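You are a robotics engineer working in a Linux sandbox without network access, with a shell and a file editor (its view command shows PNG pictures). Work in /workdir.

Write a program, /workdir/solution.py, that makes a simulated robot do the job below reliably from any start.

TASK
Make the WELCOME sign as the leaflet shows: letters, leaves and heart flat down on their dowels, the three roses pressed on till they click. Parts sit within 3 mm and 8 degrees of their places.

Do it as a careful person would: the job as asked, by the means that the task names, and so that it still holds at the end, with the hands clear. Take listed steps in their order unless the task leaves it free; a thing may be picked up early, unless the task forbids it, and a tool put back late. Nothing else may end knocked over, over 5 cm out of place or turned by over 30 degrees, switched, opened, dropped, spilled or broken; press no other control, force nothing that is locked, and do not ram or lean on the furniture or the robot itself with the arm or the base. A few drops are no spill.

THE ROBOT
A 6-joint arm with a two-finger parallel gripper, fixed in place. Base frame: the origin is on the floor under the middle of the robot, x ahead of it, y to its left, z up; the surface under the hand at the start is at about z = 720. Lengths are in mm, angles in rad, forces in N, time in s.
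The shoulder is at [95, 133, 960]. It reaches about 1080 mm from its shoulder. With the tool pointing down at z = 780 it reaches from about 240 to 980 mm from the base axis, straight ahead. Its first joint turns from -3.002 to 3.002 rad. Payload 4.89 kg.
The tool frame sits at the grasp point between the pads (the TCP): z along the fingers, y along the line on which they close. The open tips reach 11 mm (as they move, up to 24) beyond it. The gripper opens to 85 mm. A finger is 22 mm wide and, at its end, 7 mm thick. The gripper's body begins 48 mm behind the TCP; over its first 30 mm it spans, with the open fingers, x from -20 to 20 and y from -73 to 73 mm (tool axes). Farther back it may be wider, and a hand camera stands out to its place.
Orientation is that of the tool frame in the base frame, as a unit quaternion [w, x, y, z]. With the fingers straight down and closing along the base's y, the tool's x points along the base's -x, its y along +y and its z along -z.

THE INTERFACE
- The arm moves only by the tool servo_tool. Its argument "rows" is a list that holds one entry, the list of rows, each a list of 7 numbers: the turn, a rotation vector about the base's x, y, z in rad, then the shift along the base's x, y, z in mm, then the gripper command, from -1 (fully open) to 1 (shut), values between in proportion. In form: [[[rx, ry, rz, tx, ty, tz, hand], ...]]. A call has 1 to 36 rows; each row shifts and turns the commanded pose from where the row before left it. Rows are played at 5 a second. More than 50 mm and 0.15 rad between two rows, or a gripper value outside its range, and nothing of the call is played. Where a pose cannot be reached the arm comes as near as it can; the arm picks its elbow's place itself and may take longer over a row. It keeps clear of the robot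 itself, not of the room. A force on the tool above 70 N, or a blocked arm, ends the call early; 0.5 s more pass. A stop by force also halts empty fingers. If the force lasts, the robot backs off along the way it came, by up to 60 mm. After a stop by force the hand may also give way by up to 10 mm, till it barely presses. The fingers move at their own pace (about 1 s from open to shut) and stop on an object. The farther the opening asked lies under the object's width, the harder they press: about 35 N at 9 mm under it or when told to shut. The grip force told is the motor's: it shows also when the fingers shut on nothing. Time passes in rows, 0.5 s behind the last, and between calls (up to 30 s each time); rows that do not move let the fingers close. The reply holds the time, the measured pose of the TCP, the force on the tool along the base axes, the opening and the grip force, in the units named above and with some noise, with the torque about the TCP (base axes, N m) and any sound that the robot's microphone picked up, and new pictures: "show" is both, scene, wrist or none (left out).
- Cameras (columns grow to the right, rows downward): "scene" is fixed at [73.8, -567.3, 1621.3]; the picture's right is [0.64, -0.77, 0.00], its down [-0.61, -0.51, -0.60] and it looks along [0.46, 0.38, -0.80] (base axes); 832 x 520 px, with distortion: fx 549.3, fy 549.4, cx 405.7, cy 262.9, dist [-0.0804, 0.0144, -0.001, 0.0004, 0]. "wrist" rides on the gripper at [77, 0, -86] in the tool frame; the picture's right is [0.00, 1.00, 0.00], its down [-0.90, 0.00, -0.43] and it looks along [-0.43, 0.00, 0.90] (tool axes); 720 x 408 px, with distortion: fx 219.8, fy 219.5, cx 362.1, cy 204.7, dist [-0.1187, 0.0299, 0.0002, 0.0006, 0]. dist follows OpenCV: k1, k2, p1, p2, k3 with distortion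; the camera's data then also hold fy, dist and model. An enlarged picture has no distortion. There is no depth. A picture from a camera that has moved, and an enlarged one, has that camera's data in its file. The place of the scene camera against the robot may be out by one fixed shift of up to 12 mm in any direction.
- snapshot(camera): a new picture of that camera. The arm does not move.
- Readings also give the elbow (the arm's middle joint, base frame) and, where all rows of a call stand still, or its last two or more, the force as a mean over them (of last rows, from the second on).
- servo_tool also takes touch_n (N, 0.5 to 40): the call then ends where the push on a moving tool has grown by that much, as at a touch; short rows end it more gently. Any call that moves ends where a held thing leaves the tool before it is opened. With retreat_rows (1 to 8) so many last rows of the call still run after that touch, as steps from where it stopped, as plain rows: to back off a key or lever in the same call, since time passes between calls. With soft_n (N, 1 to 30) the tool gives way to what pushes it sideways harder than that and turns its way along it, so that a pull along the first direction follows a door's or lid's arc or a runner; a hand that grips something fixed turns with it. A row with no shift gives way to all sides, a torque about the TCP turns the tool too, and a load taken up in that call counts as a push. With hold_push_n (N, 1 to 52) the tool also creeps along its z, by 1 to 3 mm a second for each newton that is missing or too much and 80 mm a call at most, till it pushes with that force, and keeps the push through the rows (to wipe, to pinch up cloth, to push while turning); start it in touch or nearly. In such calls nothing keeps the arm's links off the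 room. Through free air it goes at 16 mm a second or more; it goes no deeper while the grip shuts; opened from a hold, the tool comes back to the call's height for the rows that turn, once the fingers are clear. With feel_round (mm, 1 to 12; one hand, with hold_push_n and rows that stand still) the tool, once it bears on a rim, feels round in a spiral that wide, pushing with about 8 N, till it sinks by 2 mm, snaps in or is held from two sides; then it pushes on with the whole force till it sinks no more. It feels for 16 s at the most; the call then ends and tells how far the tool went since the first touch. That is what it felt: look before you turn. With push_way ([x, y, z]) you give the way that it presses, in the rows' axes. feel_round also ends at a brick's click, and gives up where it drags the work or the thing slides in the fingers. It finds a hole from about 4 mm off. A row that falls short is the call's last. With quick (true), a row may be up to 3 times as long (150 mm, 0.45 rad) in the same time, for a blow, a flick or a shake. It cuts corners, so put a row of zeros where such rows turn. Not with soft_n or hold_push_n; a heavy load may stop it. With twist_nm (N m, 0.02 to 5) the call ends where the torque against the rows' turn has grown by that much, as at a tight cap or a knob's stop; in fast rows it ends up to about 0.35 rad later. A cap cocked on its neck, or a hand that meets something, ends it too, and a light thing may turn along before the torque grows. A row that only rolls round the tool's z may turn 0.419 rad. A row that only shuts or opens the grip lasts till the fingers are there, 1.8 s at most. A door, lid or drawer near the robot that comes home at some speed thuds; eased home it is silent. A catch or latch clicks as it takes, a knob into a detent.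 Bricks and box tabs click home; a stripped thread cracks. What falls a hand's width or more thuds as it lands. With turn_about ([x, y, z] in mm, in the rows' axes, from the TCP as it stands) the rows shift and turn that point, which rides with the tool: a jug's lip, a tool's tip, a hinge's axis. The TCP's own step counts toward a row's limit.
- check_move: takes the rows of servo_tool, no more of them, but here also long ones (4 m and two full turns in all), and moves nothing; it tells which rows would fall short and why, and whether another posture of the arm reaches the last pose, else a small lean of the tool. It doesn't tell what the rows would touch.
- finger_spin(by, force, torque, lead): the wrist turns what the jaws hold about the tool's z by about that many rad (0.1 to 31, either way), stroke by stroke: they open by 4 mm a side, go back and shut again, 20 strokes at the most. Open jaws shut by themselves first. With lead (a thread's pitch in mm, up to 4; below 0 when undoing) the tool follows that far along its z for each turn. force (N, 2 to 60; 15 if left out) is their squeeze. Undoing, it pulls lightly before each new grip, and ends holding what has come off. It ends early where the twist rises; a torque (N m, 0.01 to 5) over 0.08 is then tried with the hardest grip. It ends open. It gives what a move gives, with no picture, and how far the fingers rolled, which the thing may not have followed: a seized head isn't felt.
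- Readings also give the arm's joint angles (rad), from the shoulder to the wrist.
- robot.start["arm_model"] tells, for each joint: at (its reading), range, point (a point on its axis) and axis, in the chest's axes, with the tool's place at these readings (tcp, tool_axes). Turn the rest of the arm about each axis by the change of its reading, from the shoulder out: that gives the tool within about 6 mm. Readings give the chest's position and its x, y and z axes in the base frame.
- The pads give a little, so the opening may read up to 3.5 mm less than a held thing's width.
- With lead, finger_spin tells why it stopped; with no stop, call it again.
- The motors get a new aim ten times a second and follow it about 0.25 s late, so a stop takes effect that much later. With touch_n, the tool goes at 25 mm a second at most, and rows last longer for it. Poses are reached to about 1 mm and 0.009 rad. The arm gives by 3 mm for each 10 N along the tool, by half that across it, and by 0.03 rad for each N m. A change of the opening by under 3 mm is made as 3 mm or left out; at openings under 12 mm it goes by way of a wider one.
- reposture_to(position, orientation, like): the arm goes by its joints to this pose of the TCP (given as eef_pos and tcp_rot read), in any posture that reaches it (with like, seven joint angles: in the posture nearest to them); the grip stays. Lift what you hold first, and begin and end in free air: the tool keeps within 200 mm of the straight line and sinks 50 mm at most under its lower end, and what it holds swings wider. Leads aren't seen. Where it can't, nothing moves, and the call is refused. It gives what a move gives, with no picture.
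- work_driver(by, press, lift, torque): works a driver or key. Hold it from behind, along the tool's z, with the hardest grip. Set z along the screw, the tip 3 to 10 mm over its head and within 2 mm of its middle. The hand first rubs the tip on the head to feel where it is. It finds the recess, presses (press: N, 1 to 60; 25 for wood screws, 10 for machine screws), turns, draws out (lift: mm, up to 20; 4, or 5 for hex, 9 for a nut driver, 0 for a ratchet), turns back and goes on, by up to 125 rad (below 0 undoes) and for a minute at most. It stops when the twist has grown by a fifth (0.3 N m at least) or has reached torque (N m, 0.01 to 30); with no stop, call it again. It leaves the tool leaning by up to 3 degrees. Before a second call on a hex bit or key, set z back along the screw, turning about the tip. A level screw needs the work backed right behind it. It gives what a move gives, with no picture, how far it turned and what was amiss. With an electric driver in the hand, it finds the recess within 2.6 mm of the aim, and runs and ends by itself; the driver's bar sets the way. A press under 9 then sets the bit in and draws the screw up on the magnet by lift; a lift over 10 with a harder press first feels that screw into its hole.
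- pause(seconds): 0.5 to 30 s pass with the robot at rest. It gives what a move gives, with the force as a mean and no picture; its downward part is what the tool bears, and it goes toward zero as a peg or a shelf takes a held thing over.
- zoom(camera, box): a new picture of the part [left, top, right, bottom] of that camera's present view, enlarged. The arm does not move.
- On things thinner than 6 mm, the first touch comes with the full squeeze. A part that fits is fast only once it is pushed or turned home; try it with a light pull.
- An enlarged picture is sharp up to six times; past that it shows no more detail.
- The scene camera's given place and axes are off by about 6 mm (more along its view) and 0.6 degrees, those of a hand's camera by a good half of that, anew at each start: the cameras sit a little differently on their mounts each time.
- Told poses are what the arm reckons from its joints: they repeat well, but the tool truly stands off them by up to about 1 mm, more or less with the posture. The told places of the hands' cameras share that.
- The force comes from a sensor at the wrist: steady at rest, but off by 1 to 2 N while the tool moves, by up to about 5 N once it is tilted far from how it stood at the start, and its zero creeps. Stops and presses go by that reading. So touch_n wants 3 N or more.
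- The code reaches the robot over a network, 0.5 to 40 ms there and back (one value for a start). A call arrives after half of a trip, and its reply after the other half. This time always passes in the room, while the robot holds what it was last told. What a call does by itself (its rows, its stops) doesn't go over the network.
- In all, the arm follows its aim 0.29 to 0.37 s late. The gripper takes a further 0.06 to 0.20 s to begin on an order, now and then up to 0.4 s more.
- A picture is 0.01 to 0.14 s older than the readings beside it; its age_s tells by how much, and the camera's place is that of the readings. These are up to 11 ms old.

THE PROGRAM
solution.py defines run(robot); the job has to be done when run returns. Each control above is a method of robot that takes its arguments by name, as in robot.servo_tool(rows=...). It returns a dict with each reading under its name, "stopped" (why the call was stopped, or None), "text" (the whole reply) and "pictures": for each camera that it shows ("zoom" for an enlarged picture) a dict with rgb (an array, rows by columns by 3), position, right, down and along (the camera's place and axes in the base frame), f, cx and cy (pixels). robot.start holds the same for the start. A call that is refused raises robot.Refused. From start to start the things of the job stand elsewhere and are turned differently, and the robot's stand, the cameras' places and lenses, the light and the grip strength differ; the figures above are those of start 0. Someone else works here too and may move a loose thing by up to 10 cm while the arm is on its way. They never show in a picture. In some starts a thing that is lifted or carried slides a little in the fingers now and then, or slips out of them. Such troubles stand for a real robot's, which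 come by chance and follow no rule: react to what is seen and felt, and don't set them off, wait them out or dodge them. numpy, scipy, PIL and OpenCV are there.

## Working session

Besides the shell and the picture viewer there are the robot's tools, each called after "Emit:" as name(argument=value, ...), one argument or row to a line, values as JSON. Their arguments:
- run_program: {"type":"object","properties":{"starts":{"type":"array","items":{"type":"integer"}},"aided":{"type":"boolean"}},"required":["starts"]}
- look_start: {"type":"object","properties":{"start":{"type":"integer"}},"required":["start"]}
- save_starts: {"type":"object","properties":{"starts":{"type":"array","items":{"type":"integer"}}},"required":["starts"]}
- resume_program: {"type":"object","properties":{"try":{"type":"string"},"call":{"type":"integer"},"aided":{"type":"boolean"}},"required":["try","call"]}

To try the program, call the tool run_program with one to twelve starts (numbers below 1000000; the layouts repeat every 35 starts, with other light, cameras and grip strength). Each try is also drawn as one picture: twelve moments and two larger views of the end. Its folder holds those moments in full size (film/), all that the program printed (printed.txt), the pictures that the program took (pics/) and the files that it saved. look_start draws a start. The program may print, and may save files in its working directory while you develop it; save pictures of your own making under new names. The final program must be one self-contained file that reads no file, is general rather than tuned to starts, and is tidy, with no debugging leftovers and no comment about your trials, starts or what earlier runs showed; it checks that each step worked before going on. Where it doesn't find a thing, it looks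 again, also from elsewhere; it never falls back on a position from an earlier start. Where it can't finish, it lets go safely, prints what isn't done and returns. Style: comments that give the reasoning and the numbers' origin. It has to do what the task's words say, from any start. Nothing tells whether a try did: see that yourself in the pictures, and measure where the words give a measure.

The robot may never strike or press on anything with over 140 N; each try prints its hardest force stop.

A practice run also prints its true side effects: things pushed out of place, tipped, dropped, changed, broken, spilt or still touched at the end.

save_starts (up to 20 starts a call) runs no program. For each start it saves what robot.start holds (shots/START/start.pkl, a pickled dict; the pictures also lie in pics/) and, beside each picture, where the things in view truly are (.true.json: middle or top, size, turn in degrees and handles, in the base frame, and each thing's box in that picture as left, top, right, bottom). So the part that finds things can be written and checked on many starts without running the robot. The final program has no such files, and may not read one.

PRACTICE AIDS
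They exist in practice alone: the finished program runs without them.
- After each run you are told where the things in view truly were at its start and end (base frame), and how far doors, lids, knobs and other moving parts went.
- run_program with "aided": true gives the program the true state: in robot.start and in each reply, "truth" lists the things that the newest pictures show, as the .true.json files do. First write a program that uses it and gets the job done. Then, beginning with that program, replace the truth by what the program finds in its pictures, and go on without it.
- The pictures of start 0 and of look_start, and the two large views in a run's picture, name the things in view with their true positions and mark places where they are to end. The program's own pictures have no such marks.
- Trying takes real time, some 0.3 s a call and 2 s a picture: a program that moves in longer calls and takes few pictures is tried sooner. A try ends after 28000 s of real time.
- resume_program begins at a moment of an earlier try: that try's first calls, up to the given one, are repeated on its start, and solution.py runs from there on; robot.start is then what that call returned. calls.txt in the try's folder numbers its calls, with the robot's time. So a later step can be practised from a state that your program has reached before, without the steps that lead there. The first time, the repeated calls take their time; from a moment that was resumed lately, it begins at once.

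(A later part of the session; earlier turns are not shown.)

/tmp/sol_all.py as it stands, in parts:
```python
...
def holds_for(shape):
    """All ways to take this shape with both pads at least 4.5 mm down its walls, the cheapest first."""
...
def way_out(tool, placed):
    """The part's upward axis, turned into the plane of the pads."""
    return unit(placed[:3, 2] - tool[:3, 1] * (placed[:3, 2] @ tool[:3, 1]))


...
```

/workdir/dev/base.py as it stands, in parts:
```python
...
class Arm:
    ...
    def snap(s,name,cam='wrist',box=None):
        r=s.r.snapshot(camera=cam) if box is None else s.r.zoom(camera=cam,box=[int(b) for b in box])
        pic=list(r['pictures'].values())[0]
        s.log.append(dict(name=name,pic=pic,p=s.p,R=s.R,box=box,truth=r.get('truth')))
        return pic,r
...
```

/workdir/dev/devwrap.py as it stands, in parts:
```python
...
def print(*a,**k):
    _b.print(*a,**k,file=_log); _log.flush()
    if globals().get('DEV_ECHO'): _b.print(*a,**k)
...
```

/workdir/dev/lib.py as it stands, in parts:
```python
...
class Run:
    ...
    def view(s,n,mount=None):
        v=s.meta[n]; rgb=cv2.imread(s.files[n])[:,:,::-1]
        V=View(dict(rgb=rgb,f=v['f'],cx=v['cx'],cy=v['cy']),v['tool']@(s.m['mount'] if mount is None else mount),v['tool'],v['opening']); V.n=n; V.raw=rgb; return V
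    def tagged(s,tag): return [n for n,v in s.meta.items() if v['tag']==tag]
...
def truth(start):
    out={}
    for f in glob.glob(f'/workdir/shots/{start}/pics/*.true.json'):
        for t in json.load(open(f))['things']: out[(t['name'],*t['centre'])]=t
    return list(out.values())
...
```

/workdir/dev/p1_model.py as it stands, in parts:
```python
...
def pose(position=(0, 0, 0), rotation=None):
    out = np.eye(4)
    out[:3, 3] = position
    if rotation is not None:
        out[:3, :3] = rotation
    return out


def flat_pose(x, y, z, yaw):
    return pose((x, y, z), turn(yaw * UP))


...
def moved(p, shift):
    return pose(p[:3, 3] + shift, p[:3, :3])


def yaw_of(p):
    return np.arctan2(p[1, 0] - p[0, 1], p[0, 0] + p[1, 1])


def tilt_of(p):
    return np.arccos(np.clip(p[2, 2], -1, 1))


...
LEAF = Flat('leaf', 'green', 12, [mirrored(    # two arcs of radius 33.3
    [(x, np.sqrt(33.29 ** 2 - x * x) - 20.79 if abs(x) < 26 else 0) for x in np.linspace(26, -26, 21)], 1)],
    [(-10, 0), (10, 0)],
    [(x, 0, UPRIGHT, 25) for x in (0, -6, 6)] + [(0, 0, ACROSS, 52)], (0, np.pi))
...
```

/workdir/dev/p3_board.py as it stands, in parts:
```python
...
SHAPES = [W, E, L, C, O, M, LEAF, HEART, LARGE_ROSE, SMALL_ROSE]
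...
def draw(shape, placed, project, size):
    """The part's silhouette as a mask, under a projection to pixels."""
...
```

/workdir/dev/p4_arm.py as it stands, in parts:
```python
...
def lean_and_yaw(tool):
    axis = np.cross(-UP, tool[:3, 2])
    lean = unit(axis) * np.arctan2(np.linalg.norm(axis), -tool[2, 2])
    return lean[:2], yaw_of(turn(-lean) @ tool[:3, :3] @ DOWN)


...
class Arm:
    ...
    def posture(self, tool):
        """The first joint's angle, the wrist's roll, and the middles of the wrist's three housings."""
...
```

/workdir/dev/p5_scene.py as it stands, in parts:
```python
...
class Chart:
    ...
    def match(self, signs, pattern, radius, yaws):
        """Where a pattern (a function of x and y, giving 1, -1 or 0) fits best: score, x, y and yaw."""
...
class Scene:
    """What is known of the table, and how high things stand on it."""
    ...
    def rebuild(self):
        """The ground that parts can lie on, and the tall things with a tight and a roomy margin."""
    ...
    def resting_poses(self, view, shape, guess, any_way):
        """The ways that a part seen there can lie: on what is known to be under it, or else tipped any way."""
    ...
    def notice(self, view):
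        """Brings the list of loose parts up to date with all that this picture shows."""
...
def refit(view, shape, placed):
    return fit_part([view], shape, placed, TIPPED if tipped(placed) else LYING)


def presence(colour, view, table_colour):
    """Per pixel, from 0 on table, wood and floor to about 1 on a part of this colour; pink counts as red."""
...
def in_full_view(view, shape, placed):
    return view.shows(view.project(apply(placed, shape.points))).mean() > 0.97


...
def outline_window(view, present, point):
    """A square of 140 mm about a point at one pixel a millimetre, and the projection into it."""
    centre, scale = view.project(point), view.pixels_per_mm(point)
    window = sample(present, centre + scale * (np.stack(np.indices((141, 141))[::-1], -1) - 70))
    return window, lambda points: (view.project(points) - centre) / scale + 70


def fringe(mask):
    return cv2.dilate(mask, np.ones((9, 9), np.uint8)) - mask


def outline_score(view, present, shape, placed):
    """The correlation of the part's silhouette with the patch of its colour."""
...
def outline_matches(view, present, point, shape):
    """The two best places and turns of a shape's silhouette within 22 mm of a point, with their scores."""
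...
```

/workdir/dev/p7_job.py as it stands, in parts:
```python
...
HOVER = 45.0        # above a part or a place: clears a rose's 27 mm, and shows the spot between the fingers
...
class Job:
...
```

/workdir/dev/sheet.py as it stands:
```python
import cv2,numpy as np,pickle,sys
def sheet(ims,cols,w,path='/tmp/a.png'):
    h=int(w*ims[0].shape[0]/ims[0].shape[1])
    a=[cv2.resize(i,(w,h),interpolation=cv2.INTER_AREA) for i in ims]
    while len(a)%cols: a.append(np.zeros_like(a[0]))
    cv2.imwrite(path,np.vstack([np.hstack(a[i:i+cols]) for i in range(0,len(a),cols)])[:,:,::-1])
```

```bash
cd /workdir; cat runs/009_start0/log.txt | grep -v "^     sits.*n4[0-9][0-9]" | cut -c1-170
```

```text
calibration [np.float64(851.0), np.float64(4939.200000000001)] [640.47 -64.92 740.87] -90.1847170451066 0.07267054765253678 [-0.23 -0.44 -0.25]
survey 17 [('rose', np.float64(0.8)), ('er E', np.float64(0.68))] mats 2 leaflet True
letter W   n40 at [608. 196. 729.] tilt 0 plan 0.0 hold 0.0 lean 0 w 47 share 0.91/0.95 shift 0.5 grip 0.5 f 32 [1.62 0.53 0.07]
     held n45 share 0.94 d [-0.1 -0.  -0.6] [-0.  -0.2  0.4] | board n46 [0.91 0.89 0.54] [-0.  -1.4  0.3] [ 0.1  0.  -0.1]
     lower n49 h -0.2 [0.16 0.24] [ 0.7 -0.1 -0.7] [0.0, 0.1, 0.02] 0
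     sits 0 n53 share 0.93 [-0.5  0.1  0.2] [0.3 0.6 0.2]
letter E   n58 at [697. 200. 729.] tilt 0 plan 1.4 hold 1.1 lean 9 w 52 share 0.79/0.86 shift 0.5 grip 0.3 f 30 [ 0.54  0.31 -0.15]
     held n63 share 0.84 d [ 0.7  0.  -0.8] [ 0.5 -0.2  0.2] | board n64 [0.93 0.88 0.34] [-0.1  0.5 -0.1] [0.1 0.1 0.1]
     lower n67 h -0.2 [-0.17 -0.65] [1.1 0.3 0.7] [-0.02, 0.15, 0.0] 0
     sits 1 n71 share 0.82 [ 0.4 -0.1 -0.3] [-0.1  0.9  0. ]
letter L   n76 at [436. 242. 724.] tilt 16 plan 8.8 hold 1.5 lean 15 w 12 share 0.81/0.90 shift 0.7 grip -0.1 f 30 [ 0.53  0.2  -0.1 ]
     risk inf
     set aside [503. 226. 758.] 2.1072464717509645
letter L   n89 at [509. 216. 729.] tilt 0 plan 2.3 hold 0.5 lean 9 w 52 share 0.79/0.96 shift 0.1 grip 0.3 f 32 [ 1.15  0.06 -0.06]
     held n94 share 0.88 d [ 0.4 -0.4 -0.3] [-0.  -0.1 -0.6] | board n95 [0.95 0.96 0.34] [ 0.1 -0.2  0.3] [0.1 0.2 0. ]
     lower n98 h -0.7 [ 1.01 -0.4 ] [ 0.7 -0.2 -0.7] [0.01, 0.09, 0.02] 0
     sits 2 n102 share 0.97 [-0.5  0.9 -0.5] [-0.4  1.   0.1]
letter C   n107 at [691. 324. 729.] tilt 0 plan 1.8 hold 0.3 lean 0 w 42 share 0.89/0.87 shift 0.6 grip -0.5 f 30 [ 1.24  0.51 -0.2 ]
     held n112 share 0.84 d [-0.3 -0.2 -0.3] [-0.5  0.1 -0. ] | board n113 [0.89 0.97 0.71] [-0.4  0.9 -0. ] [ 0.1 -0.1  0. ]
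     risk 33.75462503099986
     set aside [608. 199. 754.] 6.547819336263371
letter C   n123 at [608. 198. 729.] tilt 0 plan 1.5 hold 0.0 lean 0 w 52 share 0.91/0.96 shift 0.5 grip 0.0 f 29 [ 1.1   0.13 -0.06]
     held n128 share 0.94 d [ 0.4 -0.2 -0.9] [ 0.1 -0.7  0.1] | board n129 [0.94 0.94 0.62] [ 0.2 -0.4  0.2] [0.1 0.1 0. ]
     risk 23.42296617604647
     set aside [548. 196. 752.] 5.507649074102858
letter C   n139 at [549. 196. 729.] tilt 0 plan 1.8 hold 0.3 lean 0 w 42 share 0.96/0.91 shift 0.2 grip -0.5 f 34 [ 0.95  0.17 -0.48]
     held n144 share 0.93 d [-0.   0.7 -0.6] [ 0.6 -0.1  0.2] | board n145 [0.96 0.86 0.7 ] [0.7 0.3 0.2] [ 0. -0.  0.]
     risk 32.93770177685155
     set aside [528. 196. 754.] 6.448770298310082
letter C   n155 at [528. 196. 729.] tilt 0 plan 1.5 hold 0.0 lean 0 w 52 share 0.93/0.93 shift 0.2 grip 0.0 f 30 [0.68 0.52 0.35]
     held n160 share 0.91 d [-0.5 -0.1 -0.4] [-0.1  0.2  0.2] | board n161 [0.92 0.94 0.74] [-0.4  0.6  0.3] [ 0.1 -0.  -0. ]
     lower n164 h 8.0 [ 0.27 -0.04] [0.4 0.7 0. ] [-0.1, 0.07, 0.03] 0
     lower n167 h 0.6 [-0.23 -0.17] [ 0.7  0.1 -0.4] [-0.02, 0.1, 0.02] 0
     sits 3 n171 share 0.78 [-0.5  0.2 -0.1] [ 0.1  1.  -0.3]
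letter O   n176 at [599. 356. 729.] tilt 0 plan 1.5 hold 0.0 lean 0 w 52 share 0.89/0.92 shift 0.3 grip 0.1 f 33 [0.77 0.7  0.08]
     held n181 share 0.91 d [ 0.  -0.1 -0.5] [ 0.1 -0.5 -0.1] | board n182 [0.91 0.95 0.5 ] [-0.3 -0.6  0.4] [0.1 0.  0. ]
     lower n185 h -0.2 [-0.2  -0.59] [ 0.2  0.3 -0.2] [-0.06, 0.03, 0.01] 0
     sits 4 n189 share 0.91 [ 0.6 -0.   0. ] [-0.1 -0.5 -0.1]
letter M   n194 at [490. 388. 726.] tilt 12 plan 0.7 hold 0.5 lean 4 w 52 share 0.92/0.98 shift 0.3 grip 0.3 f 31 [-0.14  0.02  0.22]
     held n199 share 0.96 d [-0.3  0.1 -0.4] [-0.   0.2 -1.3] | board n200 [0.94 0.92 0.65] [0.1 0.1 0.4] [ 0.1  0.  -0. ]
     lower n203 h -0.1 [0.02 0.4 ] [-0.2  0.5  0.2] [-0.06, -0.06, 0.02] 0
     sits 5 n207 share 0.97 [-0.4  0.5  0.3] [ 0.2  0.4 -0.2]
letter E   n212 at [757. 260. 725.] tilt 17 plan 1.8 hold 1.1 lean 30 w 52 share 0.66/0.86 shift 0.5 grip 0.3 f 30 [0.95 0.13 0.34]
     held n217 share 0.77 d [-0.2  0.2 -0.2] [ 0.4 -3.3 -0.4] | board n218 [0.9  0.81 0.66] [0.4 0.7 0.2] [ 0.1 -0.1 -0. ]
     lower n221 h 0.9 [0.19 0.45] [0.2 0.  0.5] [-0.01, 0.0, 0.03] 0
     sits 6 n225 share 0.93 [-0.1  0.2 -0.1] [-0.1 -0.6 -0. ]
leaf       n230 at [ 668. -310.  729.] tilt 0 plan 0.0 hold 0.0 lean 0 w 25 share 0.93/0.96 shift 0.1 grip -0.2 f 29 [-0.11 -0.57 -0.04]
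     held n235 share 0.88 d [-0.3  0.1 -0.6] [-0.3  0.7  0.3] | board n236 [0.92 0.95 0.48] [-0.8 -0.6  0.1] [ 0.1 -0.  -0.1]
     lower n239 h -0.6 [-0.08  0.28] [-1.07  0.55  4.98] [-0.01, 0.08, 0.02] 0
     sits 7 n243 share 0.95 [ 0.2  0.1 -0.4] [ 0.3 -0.5 -0.2]
leaf       n248 at [ 726. -542.  720.] tilt 0 plan 0.0 hold 0.0 lean 0 w 25 share 0.89/0.97 shift 0.3 grip -0.2 f 30 [ 0.31 -0.12  0.  ]
     held n253 share 0.92 d [ 0.8 -0.1 -0.9] [-0.1 -1.4 -0.1] | board n254 [0.9  0.95 0.47] [-0.3  0.   0.3] [0.1 0.1 0.1]
     lower n257 h -0.7 [-0.03 -0.18] [ 0.6  0.2 -0.1] [-0.1, 0.09, 0.02] 0
     sits 8 n261 share 0.96 [-0.1  0.  -0.2] [ 0.1  0.4 -0.1]
leaf       n266 at [ 589. -573.  720.] tilt 0 plan 0.0 hold 0.0 lean 0 w 25 share 0.99/0.98 shift 0.4 grip -0.2 f 30 [ 0.63  0.73 -0.14]
     held n271 share 0.85 d [ 1.1 -0.1 -0.9] [ 0.2 -1.2  0.6] | board n272 [0.8  0.94 0.36] [ 0.3 -0.8  0.1] [ 0. -0. -0.]
     lower n275 h -0.4 [-0.08 -0.36] [0.6 0.3 0.4] [-0.06, 0.08, 0.01] 0
     sits 9 n279 share 0.96 [-0.4  0.3 -0.2] [ 0.6  0.5 -0.4]
leaf       n284 at [ 628. -487.  729.] tilt 0 plan 0.0 hold 0.0 lean 0 w 25 share 1.00/0.93 shift 0.4 grip -0.2 f 31 [ 0.69 -0.14 -0.32]
     held n289 share 0.92 d [ 0.9 -0.1 -1. ] [ 0.5 -0.7  0.1] | board n290 [0.91 0.85 0.82] [0.9 0.9 0.1] [ 0.   0.1 -0.1]
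     lower n293 h -0.2 [0.43 0.53] [ 0.3  0.1 -0.4] [-0.04, 0.04, 0.01] 0
     sits 10 n297 share 0.96 [-0.1  0.5 -0.2] [ 0.  -0.2  0. ]
leaf       n302 at [ 448. -380.  725.] tilt 12 plan 0.3 hold 0.0 lean 13 w 25 share 1.00/0.99 shift 0.2 grip -0.2 f 31 [0.12 0.35 0.52]
     held n307 share 0.84 d [ 0.3 -0.1 -0.9] [ 0.1 -1.  -0.1] | board n308 [0.87 0.92 0.36] [-0.6 -0.8  0.1] [ 0.1 -0.   0. ]
     lower n311 h -0.6 [-0.18 -0.34] [ 0.7  0.  -0.5] [-0.01, 0.1, 0.03] 0
     sits 11 n315 share 0.97 [-0.   0.2 -0.2] [0.4 0.3 0.1]
leaf       n320 at [ 800. -318.  720.] tilt 0 plan 1.5 hold 0.0 lean 0 w 25 share 0.96/0.99 shift 0.5 grip -0.2 f 28 [ 0.56 -0.13  0.14]
     held n325 share 0.97 d [ 0.9 -0.  -0.9] [ 0.6 -1.2  0.5] | board n326 [0.92 0.94 0.75] [0.3 0.4 0.1] [ 0. -0.  0.]
     lower n329 h -0.1 [-0.07 -0.51] [ 0.4  0.1 -0.3] [0.0, 0.09, 0.03] 0
     sits 12 n333 share 0.97 [-0.   0.2 -0.3] [0.5 0.2 0. ]
heart      n338 at [575. 283. 729.] tilt 0 plan 0.0 hold 0.0 lean 0 w 40 share 0.95/0.94 shift 0.4 grip -0.3 f 29 [ 0.11  0.27 -0.1 ]
     held n343 share 0.86 d [ 0.1 -0.4  0.3] [-0.1 -0.3 -0.1] | board n344 [0.92 0.95 0.53] [-0.2 -0.3  0.1] [ 0.1 -0.   0. ]
     lower n347 h 0.9 [0.11 0.36] [ 0.4  0.1 -0.4] [-0.02, 0.07, 0.03] 0
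     sits 13 n351 share 0.95 [-0.6  0.4  1.2] [0.2 0.3 0. ]
large rose n356 at [ 605. -390.  729.] tilt 0 plan 0.0 hold 0.0 lean 0 w 48 share 1.00/1.00 shift 0.5 grip -1.0 f 28 [ 1.1   0.2  -0.31]
     held n361 share 0.92 d [-0.1  0.5  0.4] [ 1.4 -0.6 -0.2] | board n362 [0.95 0.61 0.  ] [-0.9  0.7  0.1] [0. 0. 0.]
     lower n365 h 2.0 [ 0.4  -0.07] [-0.1  0.4  1. ] [-0.08, 0.04, 0.01] 0
     sits 14 n369 share 0.98 [ 0.3 -0.2  1.1] [-0.   0.1  1.5]
       press h 1.2 [0.8 0.4 1. ] [-0.09, 0.09, 0.03]
       press h 1.1 [0.31 0.47 4.39] [-0.08, 0.13, 0.03]
       press h 1.0 [-0.4   0.73  6.62] [-0.05, 0.18, 0.02]
   [call 375 heard: ['heard: snap']]
     pressed h -0.2 [-1.79  0.95  9.55] 1
small rose n382 at [ 433. -518.  720.] tilt 0 plan 0.0 hold 0.0 lean 0 w 38 share 0.95/0.99 shift 0.2 grip -0.4 f 35 [ 0.41 -0.33 -0.63]
     held n387 share 0.99 d [-0.3  0.3  0.7] [ 1.2  0.5 -0.2] | board n388 [0.92 0.91 0.  ] [ 0.2 -0.5  0. ] [ 0.  -0.   0.2]
   [call 391 heard: ['heard: snap']]
     lower n391 h -0.3 [-0.29 -0.41] [-1.  -1.5 -1.9] [0.01, -0.07, 0.02] 2
     sits 15 n395 share 0.97 [0.2 0.2 0.2] [ 0.3  0.1 30.6]
small rose n400 at [ 759. -391.  725.] tilt 19 plan 0.3 hold 0.0 lean 19 w 38 share 0.94/1.00 shift 0.2 grip -0.4 f 28 [ 0.95 -0.9  -0.39]
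     held n405 share 0.99 d [-0.1  0.1  0.3] [ 1.3  0.2 -0.2] | board n406 [0.88 0.8  0.  ] [-0.   0.3 -0.1] [ 0.  -0.   0.1]
     lower n409 h 1.9 [ 0.26 -0.08] [-0.7 -0.7  1.3] [0.04, -0.02, 0.03] 2
       press h 2.1 [0.8 0.  1.1] [-0.03, 0.11, 0.02]
       press h 2.0 [0.17 0.16 4.44] [-0.02, 0.12, 0.02]
       press h 1.9 [-0.44  0.34  6.87] [-0.02, 0.18, 0.02]
       press h 1.7 [-1.44  0.58 10.83] [-0.03, 0.17, 0.02]
   [call 420 heard: ['heard: snap']]
     pressed h 0.8 [-3.47  1.15 11.46] 3
| board n425 [0.98 0.98 0.  ] [-0.1 -0.1  0. ] [0.1 0.  0.1]
not done [] 3
```

View /workdir/runs/009_start0/film.png

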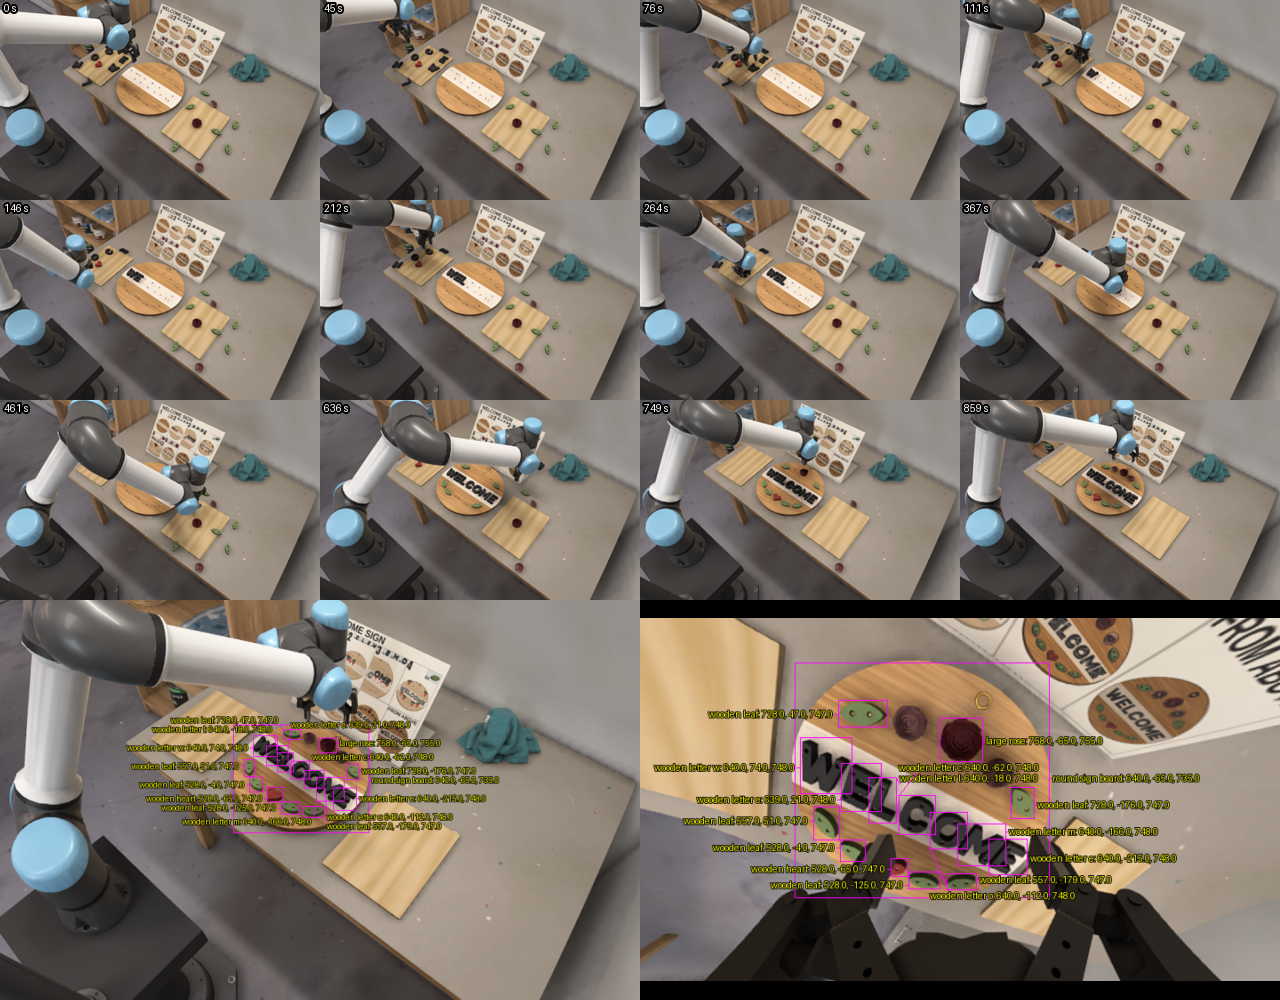

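```bash
cd /workdir; cat > dev/brief.py <<'E'
import sys,re,glob
# prints only what is out of the ordinary in a run's log
for d in sorted(glob.glob('/workdir/runs/'+sys.argv[1]+'*')):
    print('==',d.split('/')[-1]); last=None; shown=True; hs=[]
    for l in open(d+'/log.txt'):
        l=l.rstrip(); odd=True
        m=re.match(r'(\S.*?) +n\d+ at.*plan ([\d.]+).*share ([\d.]+)/([\d.]+) shift ([\d.]+) grip (-?[\d.]+)',l)
        if m:
            last=l; shown=False; odd=float(m[2])>5 or float(m[4])<.65 or float(m[5])>2 or abs(float(m[6]))>2
            if odd: print(l[:170]); shown=True
            continue
        m=re.match(r' +held n\d+ share ([\d.]+) d \[(.*?)\] \[(.*?)\] \| board n\d+ \[(.*?)\] \[(.*?)\]',l)
        if m:
            f=lambda s:[float(x) for x in s.split()]
            odd=float(m[1])<.65 or max(map(abs,f(m[2])))>2.2 or max(map(abs,f(m[3])))>5 or min(f(m[4])[:2])<.55 or max(map(abs,f(m[5])))>2.5
        m=re.match(r' +lower n\d+ h (-?[\d.]+)',l)
        if m: odd=not -2<float(m[1])<3.2
        m=re.match(r' +sits (\d+) n\d+ share ([\d.]+) \[(.*?)\]',l)
        if m: odd=float(m[2])<.62 or max(abs(float(x)) for x in m[3].split())>2.5
        if re.match(r' +press h|calibration|   \[call \d+ heard: \[.heard: snap.\]|\| board',l): odd=l.startswith('| board') and min(float(x) for x in l.split('[')[1].split(']')[0].split()[:2])<.55
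        m=re.match(r' +pressed h (\S+) \[(.*?)\]',l)
        if m: hs.append(m[2].split()[2]); odd=False
        if odd:
            if not shown and last and not l.startswith('not done'): print(last[:150]); shown=True
            print(l[:190].replace('np.float64',''))
    print('   press forces',hs)
E
python3 dev/brief.py 009_start1
```

```text
== 009_start1
survey 17 [('rose', (0.73)), ('er L', (0.67)), ('er M', (0.69))] mats 2 leaflet True
letter O   n112 at [824. 297. 725.] tilt 12 plan 9.8 hold 2.2 lean 33 w 46 share 0.82/0.80 shift 0.6 grip -0.9 f 26 [-0.61  1.37  0.84]
     risk 21.58979824571656
     set aside [791. 241. 755.] 2.3531465438639425
letter O   n125 at [795. 237. 729.] tilt 0 plan 1.5 hold 0.0 lean 0 w 52 share 0.83/0.99 shift 0.4 grip 0.1 f 30 [0.09 0.39 0.56]
     risk 23.50573064204776
     set aside [633.  98. 752.] 6.853176454561522
letter O   n141 at [633.  99. 729.] tilt 0 plan 2.3 hold 0.5 lean 9 w 52 share 0.95/0.95 shift 0.5 grip 0.1 f 31 [-0.4  -0.34  0.69]
   not there any more: letter M 156 [969.51 153.72 737.57]
   not there any more: letter M 160 [972.43 149.7  726.71]
leaf       n298 at [ 923. -427.  720.] tilt 0 plan 2.4 hold 1.4 lean 28 w 25 share 0.97/0.86 shift 0.3 grip -0.2 f 26 [ 0.28  1.79 -0.53]
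leaf: the leaf lies out of reach
   recover at [ 803.  -555.8  850.4] opening 85.3 24.8 fallen False
leaf: the leaf lies out of reach
   recover at [ 804.  -557.   849.3] opening 85.3 24.8 fallen False
leaf: the leaf lies out of reach
   recover at [ 804.  -557.   849.4] opening 85.3 24.8 fallen False
leaf: the leaf lies out of reach
   recover at [ 804.4 -556.3  849.7] opening 85.3 24.8 fallen False
leaf: the leaf lies out of reach
   recover at [ 804.1 -557.3  849.5] opening 85.3 24.8 fallen False
leaf: the leaf lies out of reach
   recover at [ 804.3 -556.8  849.4] opening 85.3 24.8 fallen False
leaf: the leaf lies out of reach
   recover at [ 804.3 -556.7  849.7] opening 85.3 24.8 fallen False
leaf: the leaf lies out of reach
   recover at [ 804.1 -556.8  849.7] opening 85.3 24.8 fallen False
heart      n356 at [697. 169. 729.] tilt 0 plan 0.0 hold 0.0 lean 0 w 40 share 0.95/0.92 shift 0.3 grip -0.4 f 27 [0.07 0.8  0.96]
     lower n365 h 9.0 [0.78 0.3 ] [-0.1  0.6  0.3] [-0.06, -0.04, 0.03] 0
     lower n368 h 8.8 [-0.32  0.21] [-0.2  1.1 -0.1] [-0.11, -0.06, 0.01] 0
   [call 369 stopped: stopped in row 10: it sank and bears again, or is held from two sides; the commanded pose is now the measured one]
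     felt h -0.0 [1.6, -0.1, -1.0] [-1.1   1.73  7.07]
small rose n431 at [ 563. -453.  728.] tilt 30 plan 0.6 hold 0.0 lean 29 w 38 share 0.94/1.00 shift 0.3 grip -0.3 f 26 [-1.13  1.89  0.84]
leaf: the leaf lies out of reach
   recover at [ 836.2 -475.9  844. ] opening 85.3 37.7 fallen False
leaf: the leaf lies out of reach
   recover at [ 829.4 -489.8  849.5] opening 85.3 37.7 fallen False
leaf: the leaf lies out of reach
   recover at [ 830.2 -488.9  848.7] opening 85.3 37.7 fallen False
leaf: the leaf lies out of reach
   recover at [ 829.6 -490.   849.1] opening 85.3 37.7 fallen False
leaf: the leaf lies out of reach
   recover at [ 830.  -489.7  848.3] opening 85.3 37.7 fallen False
leaf: the leaf lies out of reach
   recover at [ 829.8 -489.7  848.8] opening 85.3 37.7 fallen False
leaf: the leaf lies out of reach
   recover at [ 829.8 -489.5  849.2] opening 85.3 37.7 fallen False
leaf: the leaf lies out of reach
   recover at [ 830.1 -489.   848.9] opening 85.3 37.7 fallen False
leaf: the leaf lies out of reach
   recover at [ 829.9 -489.   848.8] opening 85.3 37.7 fallen False
leaf: the leaf lies out of reach
   recover at [ 830.  -489.1  848.4] opening 85.3 37.7 fallen False
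leaf: the leaf lies out of reach
   recover at [ 829.7 -490.1  848.9] opening 85.3 37.7 fallen False
leaf: the leaf lies out of reach
   recover at [ 829.8 -489.9  848.6] opening 85.3 37.7 fallen False
leaf: the leaf lies out of reach
   recover at [ 829.7 -489.4  849.2] opening 85.3 37.7 fallen False
leaf: the leaf lies out of reach
   recover at [ 829.7 -489.   849.1] opening 85.3 37.7 fallen False
leaf: the leaf lies out of reach
   recover at [ 829.9 -489.1  848.6] opening 85.3 37.7 fallen False
leaf: the leaf lies out of reach
   recover at [ 829.1 -489.2  849.3] opening 85.3 37.7 fallen False
not done ['leaf'] 3
   press forces ['9.02', '8.43', '10.15']
```

```bash
cd /workdir/dev; cat > t13.py <<'E'
from lib import *
r=Run('009_start1')
print([t for t in truth(1) if t['centre'][0] in(850,851)])
ns=r.tagged('find'); 
sc=Scene(r.m['board']); sc.mats=r.m['mats']; sc.leaflet=r.m['leaflet']; sc.table_colour=r.m['colour']; sc.rebuild()
n=[n for n in ns if 315<n<350][0]
v=r.view(n); sc.notice(v)
print([(p.shape.name,p.pose[:3,3].round(1),round(np.degrees(tilt_of(p.pose))),p.pose[:3,2],round(p.share,2),round(p.merit,2)) for p in sc.loose])
class R: start=pickle.load(open('/workdir/shots/1/start.pkl','rb'))
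DEV={}
j=Job(R); j.scene=sc; p=[p for p in sc.loose if p.shape is LEAF][0]
out=[]
for h in holds_for(LEAF):
    t=p.pose@h.taking; o=way_out(t,p.pose)
    f=lambda t:np.linalg.norm(j.arm.posture(t)[2][2]-j.arm.shoulder)
    out.append((max(f(t),f(moved(t,HOVER*o))),f(t),h.cost,np.linalg.norm(lean_and_yaw(t)[0]),j.arm.posture(t)[1]))
print(np.array(sorted(out)[:10]))
print(R.start['arm_model'])
sheet([r.view(k).raw for k in (n,156,160,363)],2,600)
E
python3 t13.py
```

```text
[{'name': 'wooden leaf', 'centre': [850.0, -536.0, 733.0], 'size': [52.0, 25.0, 12.0], 'yaw': 107.0, 'tilt': 34, 'foot_top_z': [716.0, 749.0], 'box': [513, 328, 534, 348]}]
[('leaf', array([ 847. , -536.5,  727.4]), 32, array([ 0.53, -0.  ,  0.85]), np.float64(0.98), np.float64(1.42))]
[[838.63 819.01   4.2    0.57  -0.44]
 [838.63 819.01   4.2    0.57   2.71]
 [838.63 819.01   5.4    0.57  -0.44]
 [838.63 819.01   5.4    0.57   2.71]
 [842.66 823.15   3.6    0.57  -0.43]
 [842.66 823.15   4.8    0.57  -0.43]
 [842.66 823.15   3.6    0.57   2.71]
 [842.66 823.15   4.8    0.57   2.71]
 [846.71 827.31   3.9    0.57  -0.43]
 [846.71 827.31   3.9    0.57   2.71]]
{'at': [-1.03132, 0.07435, 0.0, 1.71339, 1.78739, 1.57115, -1.03184], 'range': [[-2.96706, 2.96706], [-1.65806, 1.95477], [0.0, 0.0], [0.03491, 2.86234], [-1.15192, 4.76475], [-2.96706, 2.96706], [-3.05433, 3.05433]], 'point': [[60.0, 0.0, 0.0], [178.4, 70.9, 0.0], [178.4, 70.9, 0.0], [82.2, -23.5, 423.8], [278.9, -352.0, 339.4], [387.8, -286.7, 339.4], [439.2, -372.5, 239.4]], 'axis': [[0.0, 0.0, 1.0], [0.858, 0.5137, 0.0], [0.0, 0.0, 0.0], [0.858, 0.5137, 0.0], [-0.858, -0.5137, 0.0], [-0.5137, 0.858, 0.0004], [-0.0005, 0.0001, -1.0]], 'slides': [False, False, False, False, False, False, False], 'tcp': [439.1, -372.5, 97.3], 'tool_axes': [[-1.0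, -0.0005, 0.0005], [-0.0005, 1.0, 0.0001], [-0.0005, 0.0001, -1.0]]}Traceback (most recent call last):
  File "/workdir/dev/t13.py", line 19, in <module>
    sheet([r.view(k).raw for k in (n,156,160,363)],2,600)
           ~~~~~~^^^
  File "/workdir/dev/lib.py", line 12, in view
    v=s.meta[n]; rgb=cv2.imread(s.files[n])[:,:,::-1]
      ~~~~~~^^^
KeyError: 363
```

View /tmp/a.png

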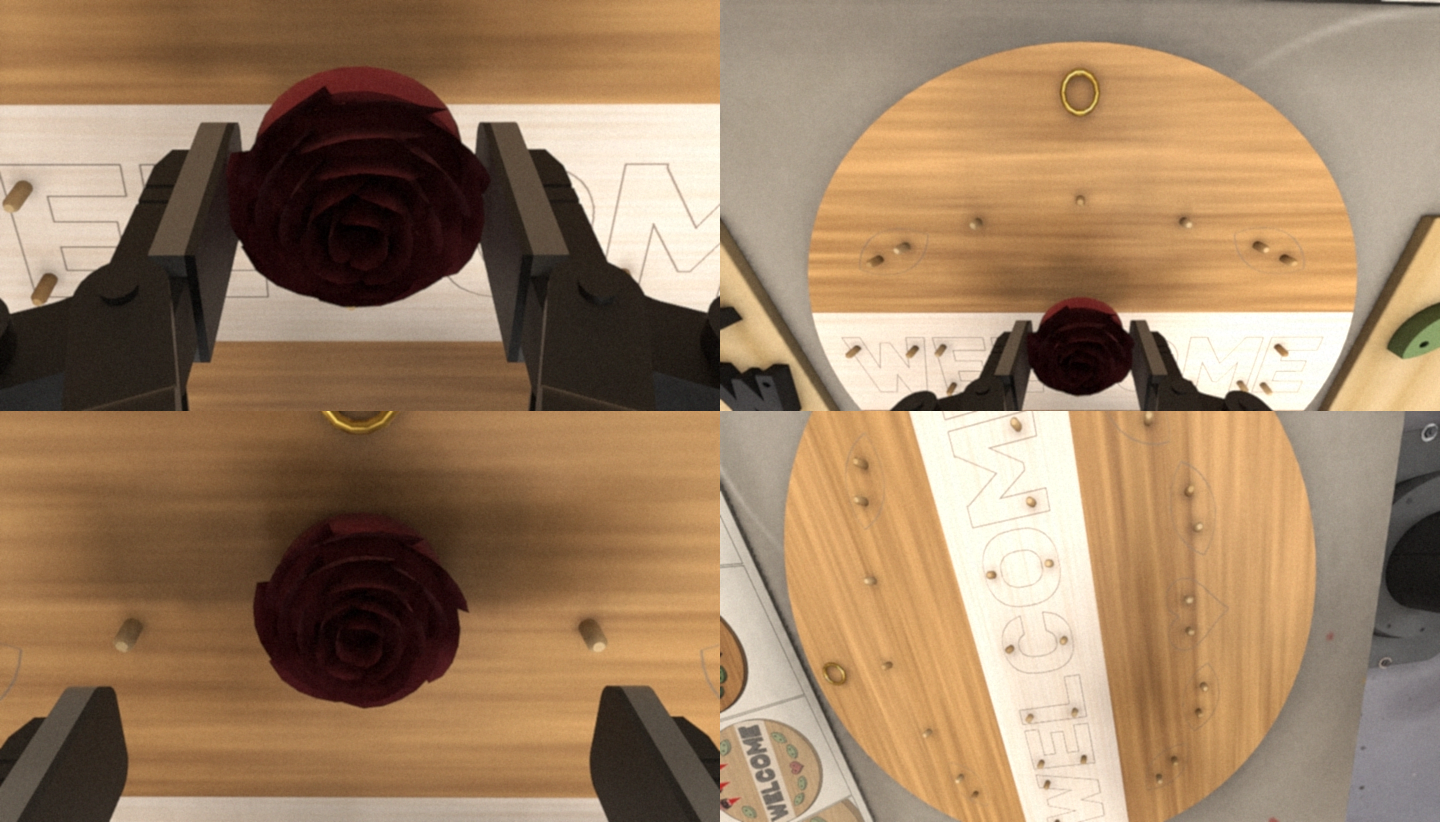

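```bash
cd /workdir/dev; grep -A3 "^heart\|^letter M" ../runs/009_start1/log.txt | cut -c1-170; cat > t13.py <<'E'
from lib import *
r=Run('009_start1')
n=[n for n in r.tagged('find') if 315<n<350][0]
sheet([r.view(k).raw for k in (n,156,361,362)],2,640)
E
python3 t13.py
```

```text
letter M   n167 at [973. 149. 720.] tilt 0 plan 0.8 hold 0.5 lean 9 w 52 share 0.93/0.90 shift 0.7 grip 0.1 f 28 [-0.47  0.54  0.6 ]
     held n172 share 0.95 d [-0.6 -0.2 -0.6] [-0.3  0.   0.3] | board n173 [0.96 0.94 0.65] [-0.1  0.3  0.1] [-0.  -0.1  0. ]
     lower n176 h 0.1 [ 0.37 -0.65] [0.1 0.  0.6] [-0.07, -0.02, 0.01] 0
     sits 5 n180 share 0.92 [ 0.8  0.6 -0.1] [ 0.2 -0.4  0.1]
--
heart      n356 at [697. 169. 729.] tilt 0 plan 0.0 hold 0.0 lean 0 w 40 share 0.95/0.92 shift 0.3 grip -0.4 f 27 [0.07 0.8  0.96]
     held n361 share 0.92 d [-0.9 -0.1  0.1] [0.3 0.2 0.2] | board n362 [0.91 0.94 0.54] [ 0.4 -0.1  0.1] [ 0.  -0.1 -0.1]
     lower n365 h 9.0 [0.78 0.3 ] [-0.1  0.6  0.3] [-0.06, -0.04, 0.03] 0
     lower n368 h 8.8 [-0.32  0.21] [-0.2  1.1 -0.1] [-0.11, -0.06, 0.01] 0
```

View /tmp/a.png

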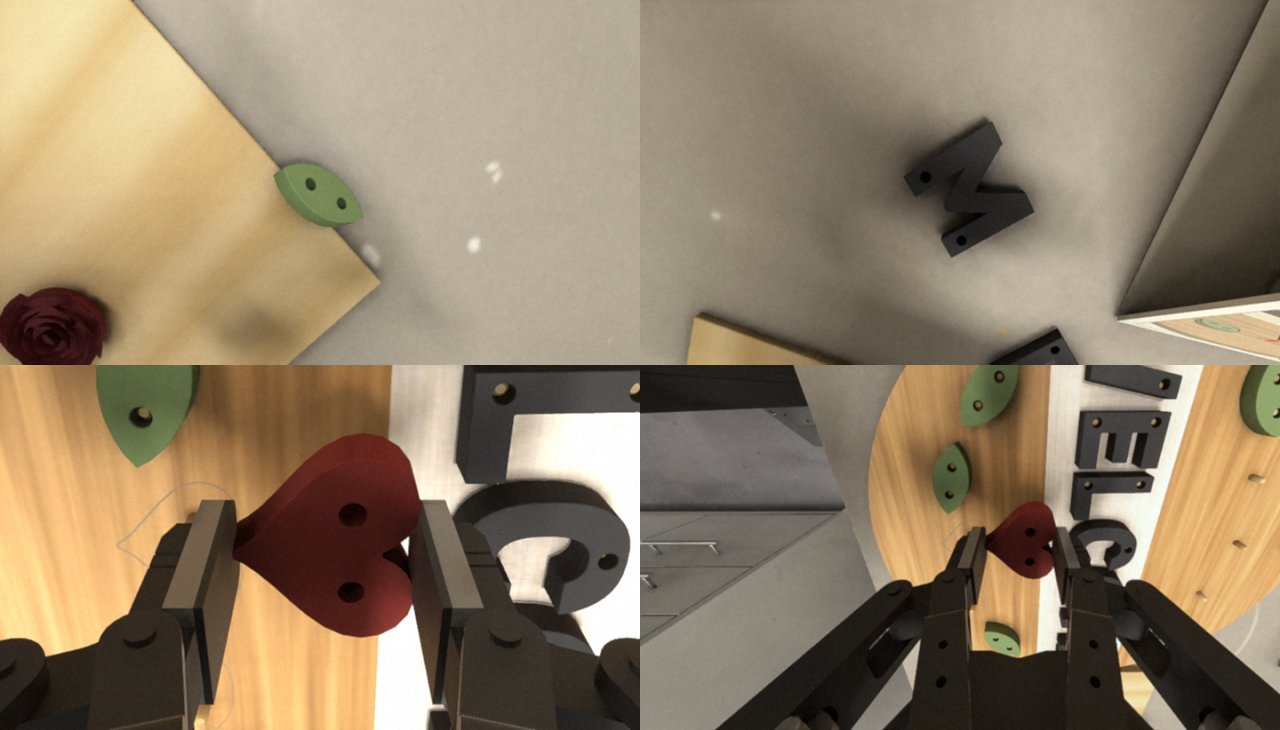

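```bash
cd /workdir/dev; cat >> lib.py <<'E'
def scene_of(r):
    sc=Scene(r.m['board']); sc.mats=r.m['mats']; sc.leaflet=r.m['leaflet']; sc.table_colour=r.m['colour']; sc.rebuild(); return sc
def verbose(sc):
    _id=sc.identify
    def ident(view,present,point,shapes):
        print('identify at',point,shapes[0].colour)
        guesses = sorted((g for shape in shapes for g in outline_matches(view, present, point, shape)),key=lambda g:-g[0])
        for score,shape,g in guesses[:5]:
            for st in sc.resting_poses(view,shape,g,False):
                P,share=refit(view,shape,st)
                print('   ',shape.name,round(score,2),st[:3,3],np.degrees(tilt_of(st)).round(),round(share,2),outline_score(view,present,shape,P))
        return _id(view,present,point,shapes)
    sc.identify=ident
def show(sc): return [(p.shape.name,p.pose[:3,3].round(1),round(np.degrees(tilt_of(p.pose))),round(float(p.share),2),round(float(p.merit),2)) for p in sc.loose]
E
cat > t13.py <<'E'
from lib import *
r=Run('009_start1')
for n in (156,160):
    sc=scene_of(r); verbose(sc); v=r.view(n); sc.notice(v); print(show(sc))
p=presence('black',r.view(156),sc.table_colour)
sheet([r.view(160).raw,np.uint8(np.dstack([p]*3)*255)],2,640)
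E
python3 t13.py
```

```text
identify at [967.91 143.01 719.74] black
    letter M 0.5 [972.05 152.5  719.74] 0.0 0.39 0.67703307
    letter M 0.49 [972.05 152.5  719.74] 0.0 0.31 0.67861533
    letter W 0.46 [971.53 149.02 719.74] 0.0 0.14 0.560795
    letter W 0.42 [971.92 148.12 719.74] 0.0 0.27 0.51123047
    letter L 0.39 [968.31 142.1  719.74] 0.0 0.5 0.45191363
identify at [902.81  68.62 719.74] black
    letter L 0.43 [904.39  81.82 719.74] 0.0 0.2 0.5746358
    letter L 0.4 [886.97  66.98 719.74] 0.0 0.48 0.53771216
    letter E 0.33 [887.38  66.04 719.74] 0.0 0.45 0.4788199
    letter E 0.3 [904.39  81.82 719.74] 0.0 0.17 0.45126536
    letter C 0.3 [904.98  83.24 719.74] 0.0 0.22 0.40851018
identify at [955.51  31.42 719.74] black
    letter L 0.34 [974.8   21.34 719.74] 0.0 0.29 0.44695434
    letter L 0.31 [956.86   9.36 719.74] 0.0 0.24 0.30662662
    letter E 0.28 [976.43  20.18 719.74] 0.0 0.28 0.4449445
    letter W 0.26 [973.9   18.3  719.74] 0.0 0.17 0.43536782
    letter E 0.25 [968.75  14.48 719.74] 0.0 0.23 0.3890308
identify at [843.91 195.71 719.74] black
    letter L 0.21 [855.94 198.96 719.74] 0.0 0.0 0.47581986
    letter L 0.19 [835.45 200.66 719.74] 0.0 0.0 0.40729547
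    letter L 0.19 [839.64 201.23 725.63] 13.0 0.0 0.41415986
    letter L 0.19 [837.68 200.09 726.21] 19.0 0.0 0.31900492
    letter E 0.14 [857.29 201.32 719.74] 0.0 0.13 0.33477932
    letter E 0.14 [841.32 197.99 728.73] 0.0 0.0 0.32107872
    letter E 0.14 [836.96 198.39 727.67] 26.0 0.0 0.2482415
    letter W 0.14 [856.08 184.84 719.74] 0.0 0.0 0.3638668
    letter W 0.14 [858.3  184.48 724.98] 9.0 0.0 0.36946988
    letter W 0.14 [858.49 185.58 726.15] 17.0 0.0 0.3551038
[]
identify at [968.46 142.01 719.74] black
    letter M 0.5 [971.44 151.99 719.74] 0.0 0.33 0.6749534
    letter M 0.5 [972.7  151.46 719.74] 0.0 0.29 0.68466514
    letter W 0.47 [971.75 148.9  719.74] 0.0 0.2 0.57130957
    letter W 0.45 [972.15 147.99 719.74] 0.0 0.31 0.532494
    letter L 0.41 [968.46 142.01 719.74] 0.0 0.49 0.45548528
identify at [906.35  67.48 719.74] black
    letter L 0.32 [910.42  80.84 719.74] 0.0 0.19 0.47767374
    letter L 0.31 [891.95  71.25 719.74] 0.0 0.23 0.4705434
    letter C 0.24 [889.95  66.75 719.74] 0.0 0.34 0.36974666
    letter E 0.23 [890.21  69.2  719.74] 0.0 0.27 0.39369088
    letter C 0.23 [909.43  80.32 719.74] 0.0 0.17 0.36692423
identify at [956.04  30.21 719.74] black
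    letter L 0.35 [972.86  20.75 719.74] 0.0 0.33 0.41703084
    letter L 0.31 [956.29   7.38 719.74] 0.0 0.31 0.4124562
    letter E 0.29 [974.5   19.59 719.74] 0.0 0.27 0.4256037
    letter W 0.27 [972.31  16.78 719.74] 0.0 0.16 0.45431116
    letter E 0.26 [968.34  12.63 719.74] 0.0 0.21 0.40507874
identify at [841.13 216.55 719.74] black
    letter L 0.14 [851.59 220.75 719.74] 0.0 0.0 0.38158026
    letter L 0.14 [851.06 219.33 723.11] 22.0 0.15 0.33285016
    letter L 0.13 [834.85 225.25 719.74] 0.0 0.0 0.3478552
    letter L 0.13 [841.97 222.49 728.73] 0.0 0.0 0.3440802
    letter L 0.13 [838.02 223.   727.68] 23.0 0.0 0.28920168
    letter E 0.1 [853.08 220.09 719.74] 0.0 0.12 0.26934493
    letter E 0.1 [854.63 218.97 724.34] 13.0 0.0 0.27579173
    letter C 0.1 [850.48 220.52 719.74] 0.0 0.0 0.28949964
    letter C 0.1 [852.2  219.22 724.56] 13.0 0.0 0.24948776
    letter E 0.1 [840.85 222.27 728.73] 0.0 0.0 0.28204322
    letter E 0.1 [837.24 222.59 728.15] 23.0 0.0 0.23145041
[]
```

```bash
cd /workdir/dev; cat > t14.py <<'E'
# rank of the right guess among outline matches, for variants
from lib import *
import lib
def matches(view,present,point,shape,norm,step):
    window, project = outline_window(view, present, point)
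    if norm:
        core=window[35:-35,35:-35]; hi=np.percentile(core,90); lo=np.percentile(core,25)
        window=np.float32(((window-lo)/(hi-lo+.05)-.25)/.4).clip(0,1)
    found=[]
    for yaw in np.arange(0, 2 * np.pi / len(shape.turns) - 0.01, step):
        mask = draw(shape, flat_pose(*point, yaw), project, (141, 141))
        kernel = np.float32(mask / mask.sum() - fringe(mask) / fringe(mask).sum())
        _, score, _, where = cv2.minMaxLoc(cv2.matchTemplate(window, kernel[22:-22, 22:-22], cv2.TM_CCORR))
        found.append((score, shape, yaw))
    return [g for k,g in enumerate(found) if g[0] >= max(found[k - 1][0], found[(k + 1) % len(found)][0])]
cases=[]
for run in sys.argv[1:]:
    r=Run(run); sc=scene_of(r); seen=set()
    for nt in r.m['notes']:
        if nt[0]=='take' and 'letter' in nt[2]:
            first=nt[2] not in seen or nt[2]=='letter E'; seen.add(nt[2])
            for n in (r.tagged('look_round')[:10] if first else [])+[k for k in r.tagged('find') if nt[1]-12<k<nt[1]]:
                if r.meta[n]['f']<260: continue
                v=r.view(n); sh=[s for s in SHAPES if s.name==nt[2]][0]
                if in_full_view(v,sh,nt[3]) and refit(v,sh,nt[3])[1]>.6: cases.append((run,n,v,sh,nt[3],sc))
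print(len(cases))
for norm,step in((0,15),(1,15),(1,10),(0,10)):
    ranks=[]
    for run,n,v,sh,P,sc in cases:
        pr=presence('black',v,sc.table_colour); pt=P[:3,3].copy()
        g=sorted((g for s in SHAPES[:6] for g in matches(v,pr,pt,s,norm,np.radians(step))),key=lambda g:-g[0])
        per=2*np.pi/len(sh.turns)
        ok=[k for k,x in enumerate(g) if x[1] is sh and abs((x[2]-yaw_of(P)+per/2)%per-per/2)<.25]
        ranks.append(ok[0] if ok else 99)
    print(norm,step,ranks)
E
python3 t14.py 009_start0 009_start1
```

```text
42
0 15 [0, 0, 0, 0, 0, 0, 0, 0, 0, 0, 0, 0, 0, 0, 0, 0, 0, 0, 0, 3, 6, 0, 0, 0, 0, 0, 0, 0, 0, 0, 0, 0, 0, 0, 0, 0, 0, 1, 0, 0, 0, 0]
1 15 [0, 0, 0, 0, 0, 0, 0, 0, 0, 0, 0, 0, 0, 0, 0, 0, 0, 0, 0, 2, 7, 0, 0, 0, 0, 0, 0, 0, 0, 0, 0, 0, 0, 0, 0, 0, 0, 1, 0, 0, 0, 0]
1 10 [0, 0, 0, 0, 0, 0, 0, 0, 0, 0, 0, 0, 0, 0, 0, 0, 0, 0, 0, 3, 9, 0, 0, 0, 0, 0, 0, 0, 0, 0, 0, 0, 99, 0, 0, 0, 0, 0, 1, 0, 0, 0]
0 10 [0, 0, 0, 0, 0, 0, 0, 0, 0, 0, 0, 0, 0, 0, 0, 0, 0, 0, 0, 1, 5, 0, 0, 0, 0, 0, 0, 0, 0, 0, 0, 0, 99, 0, 0, 0, 0, 1, 1, 0, 0, 0]
```

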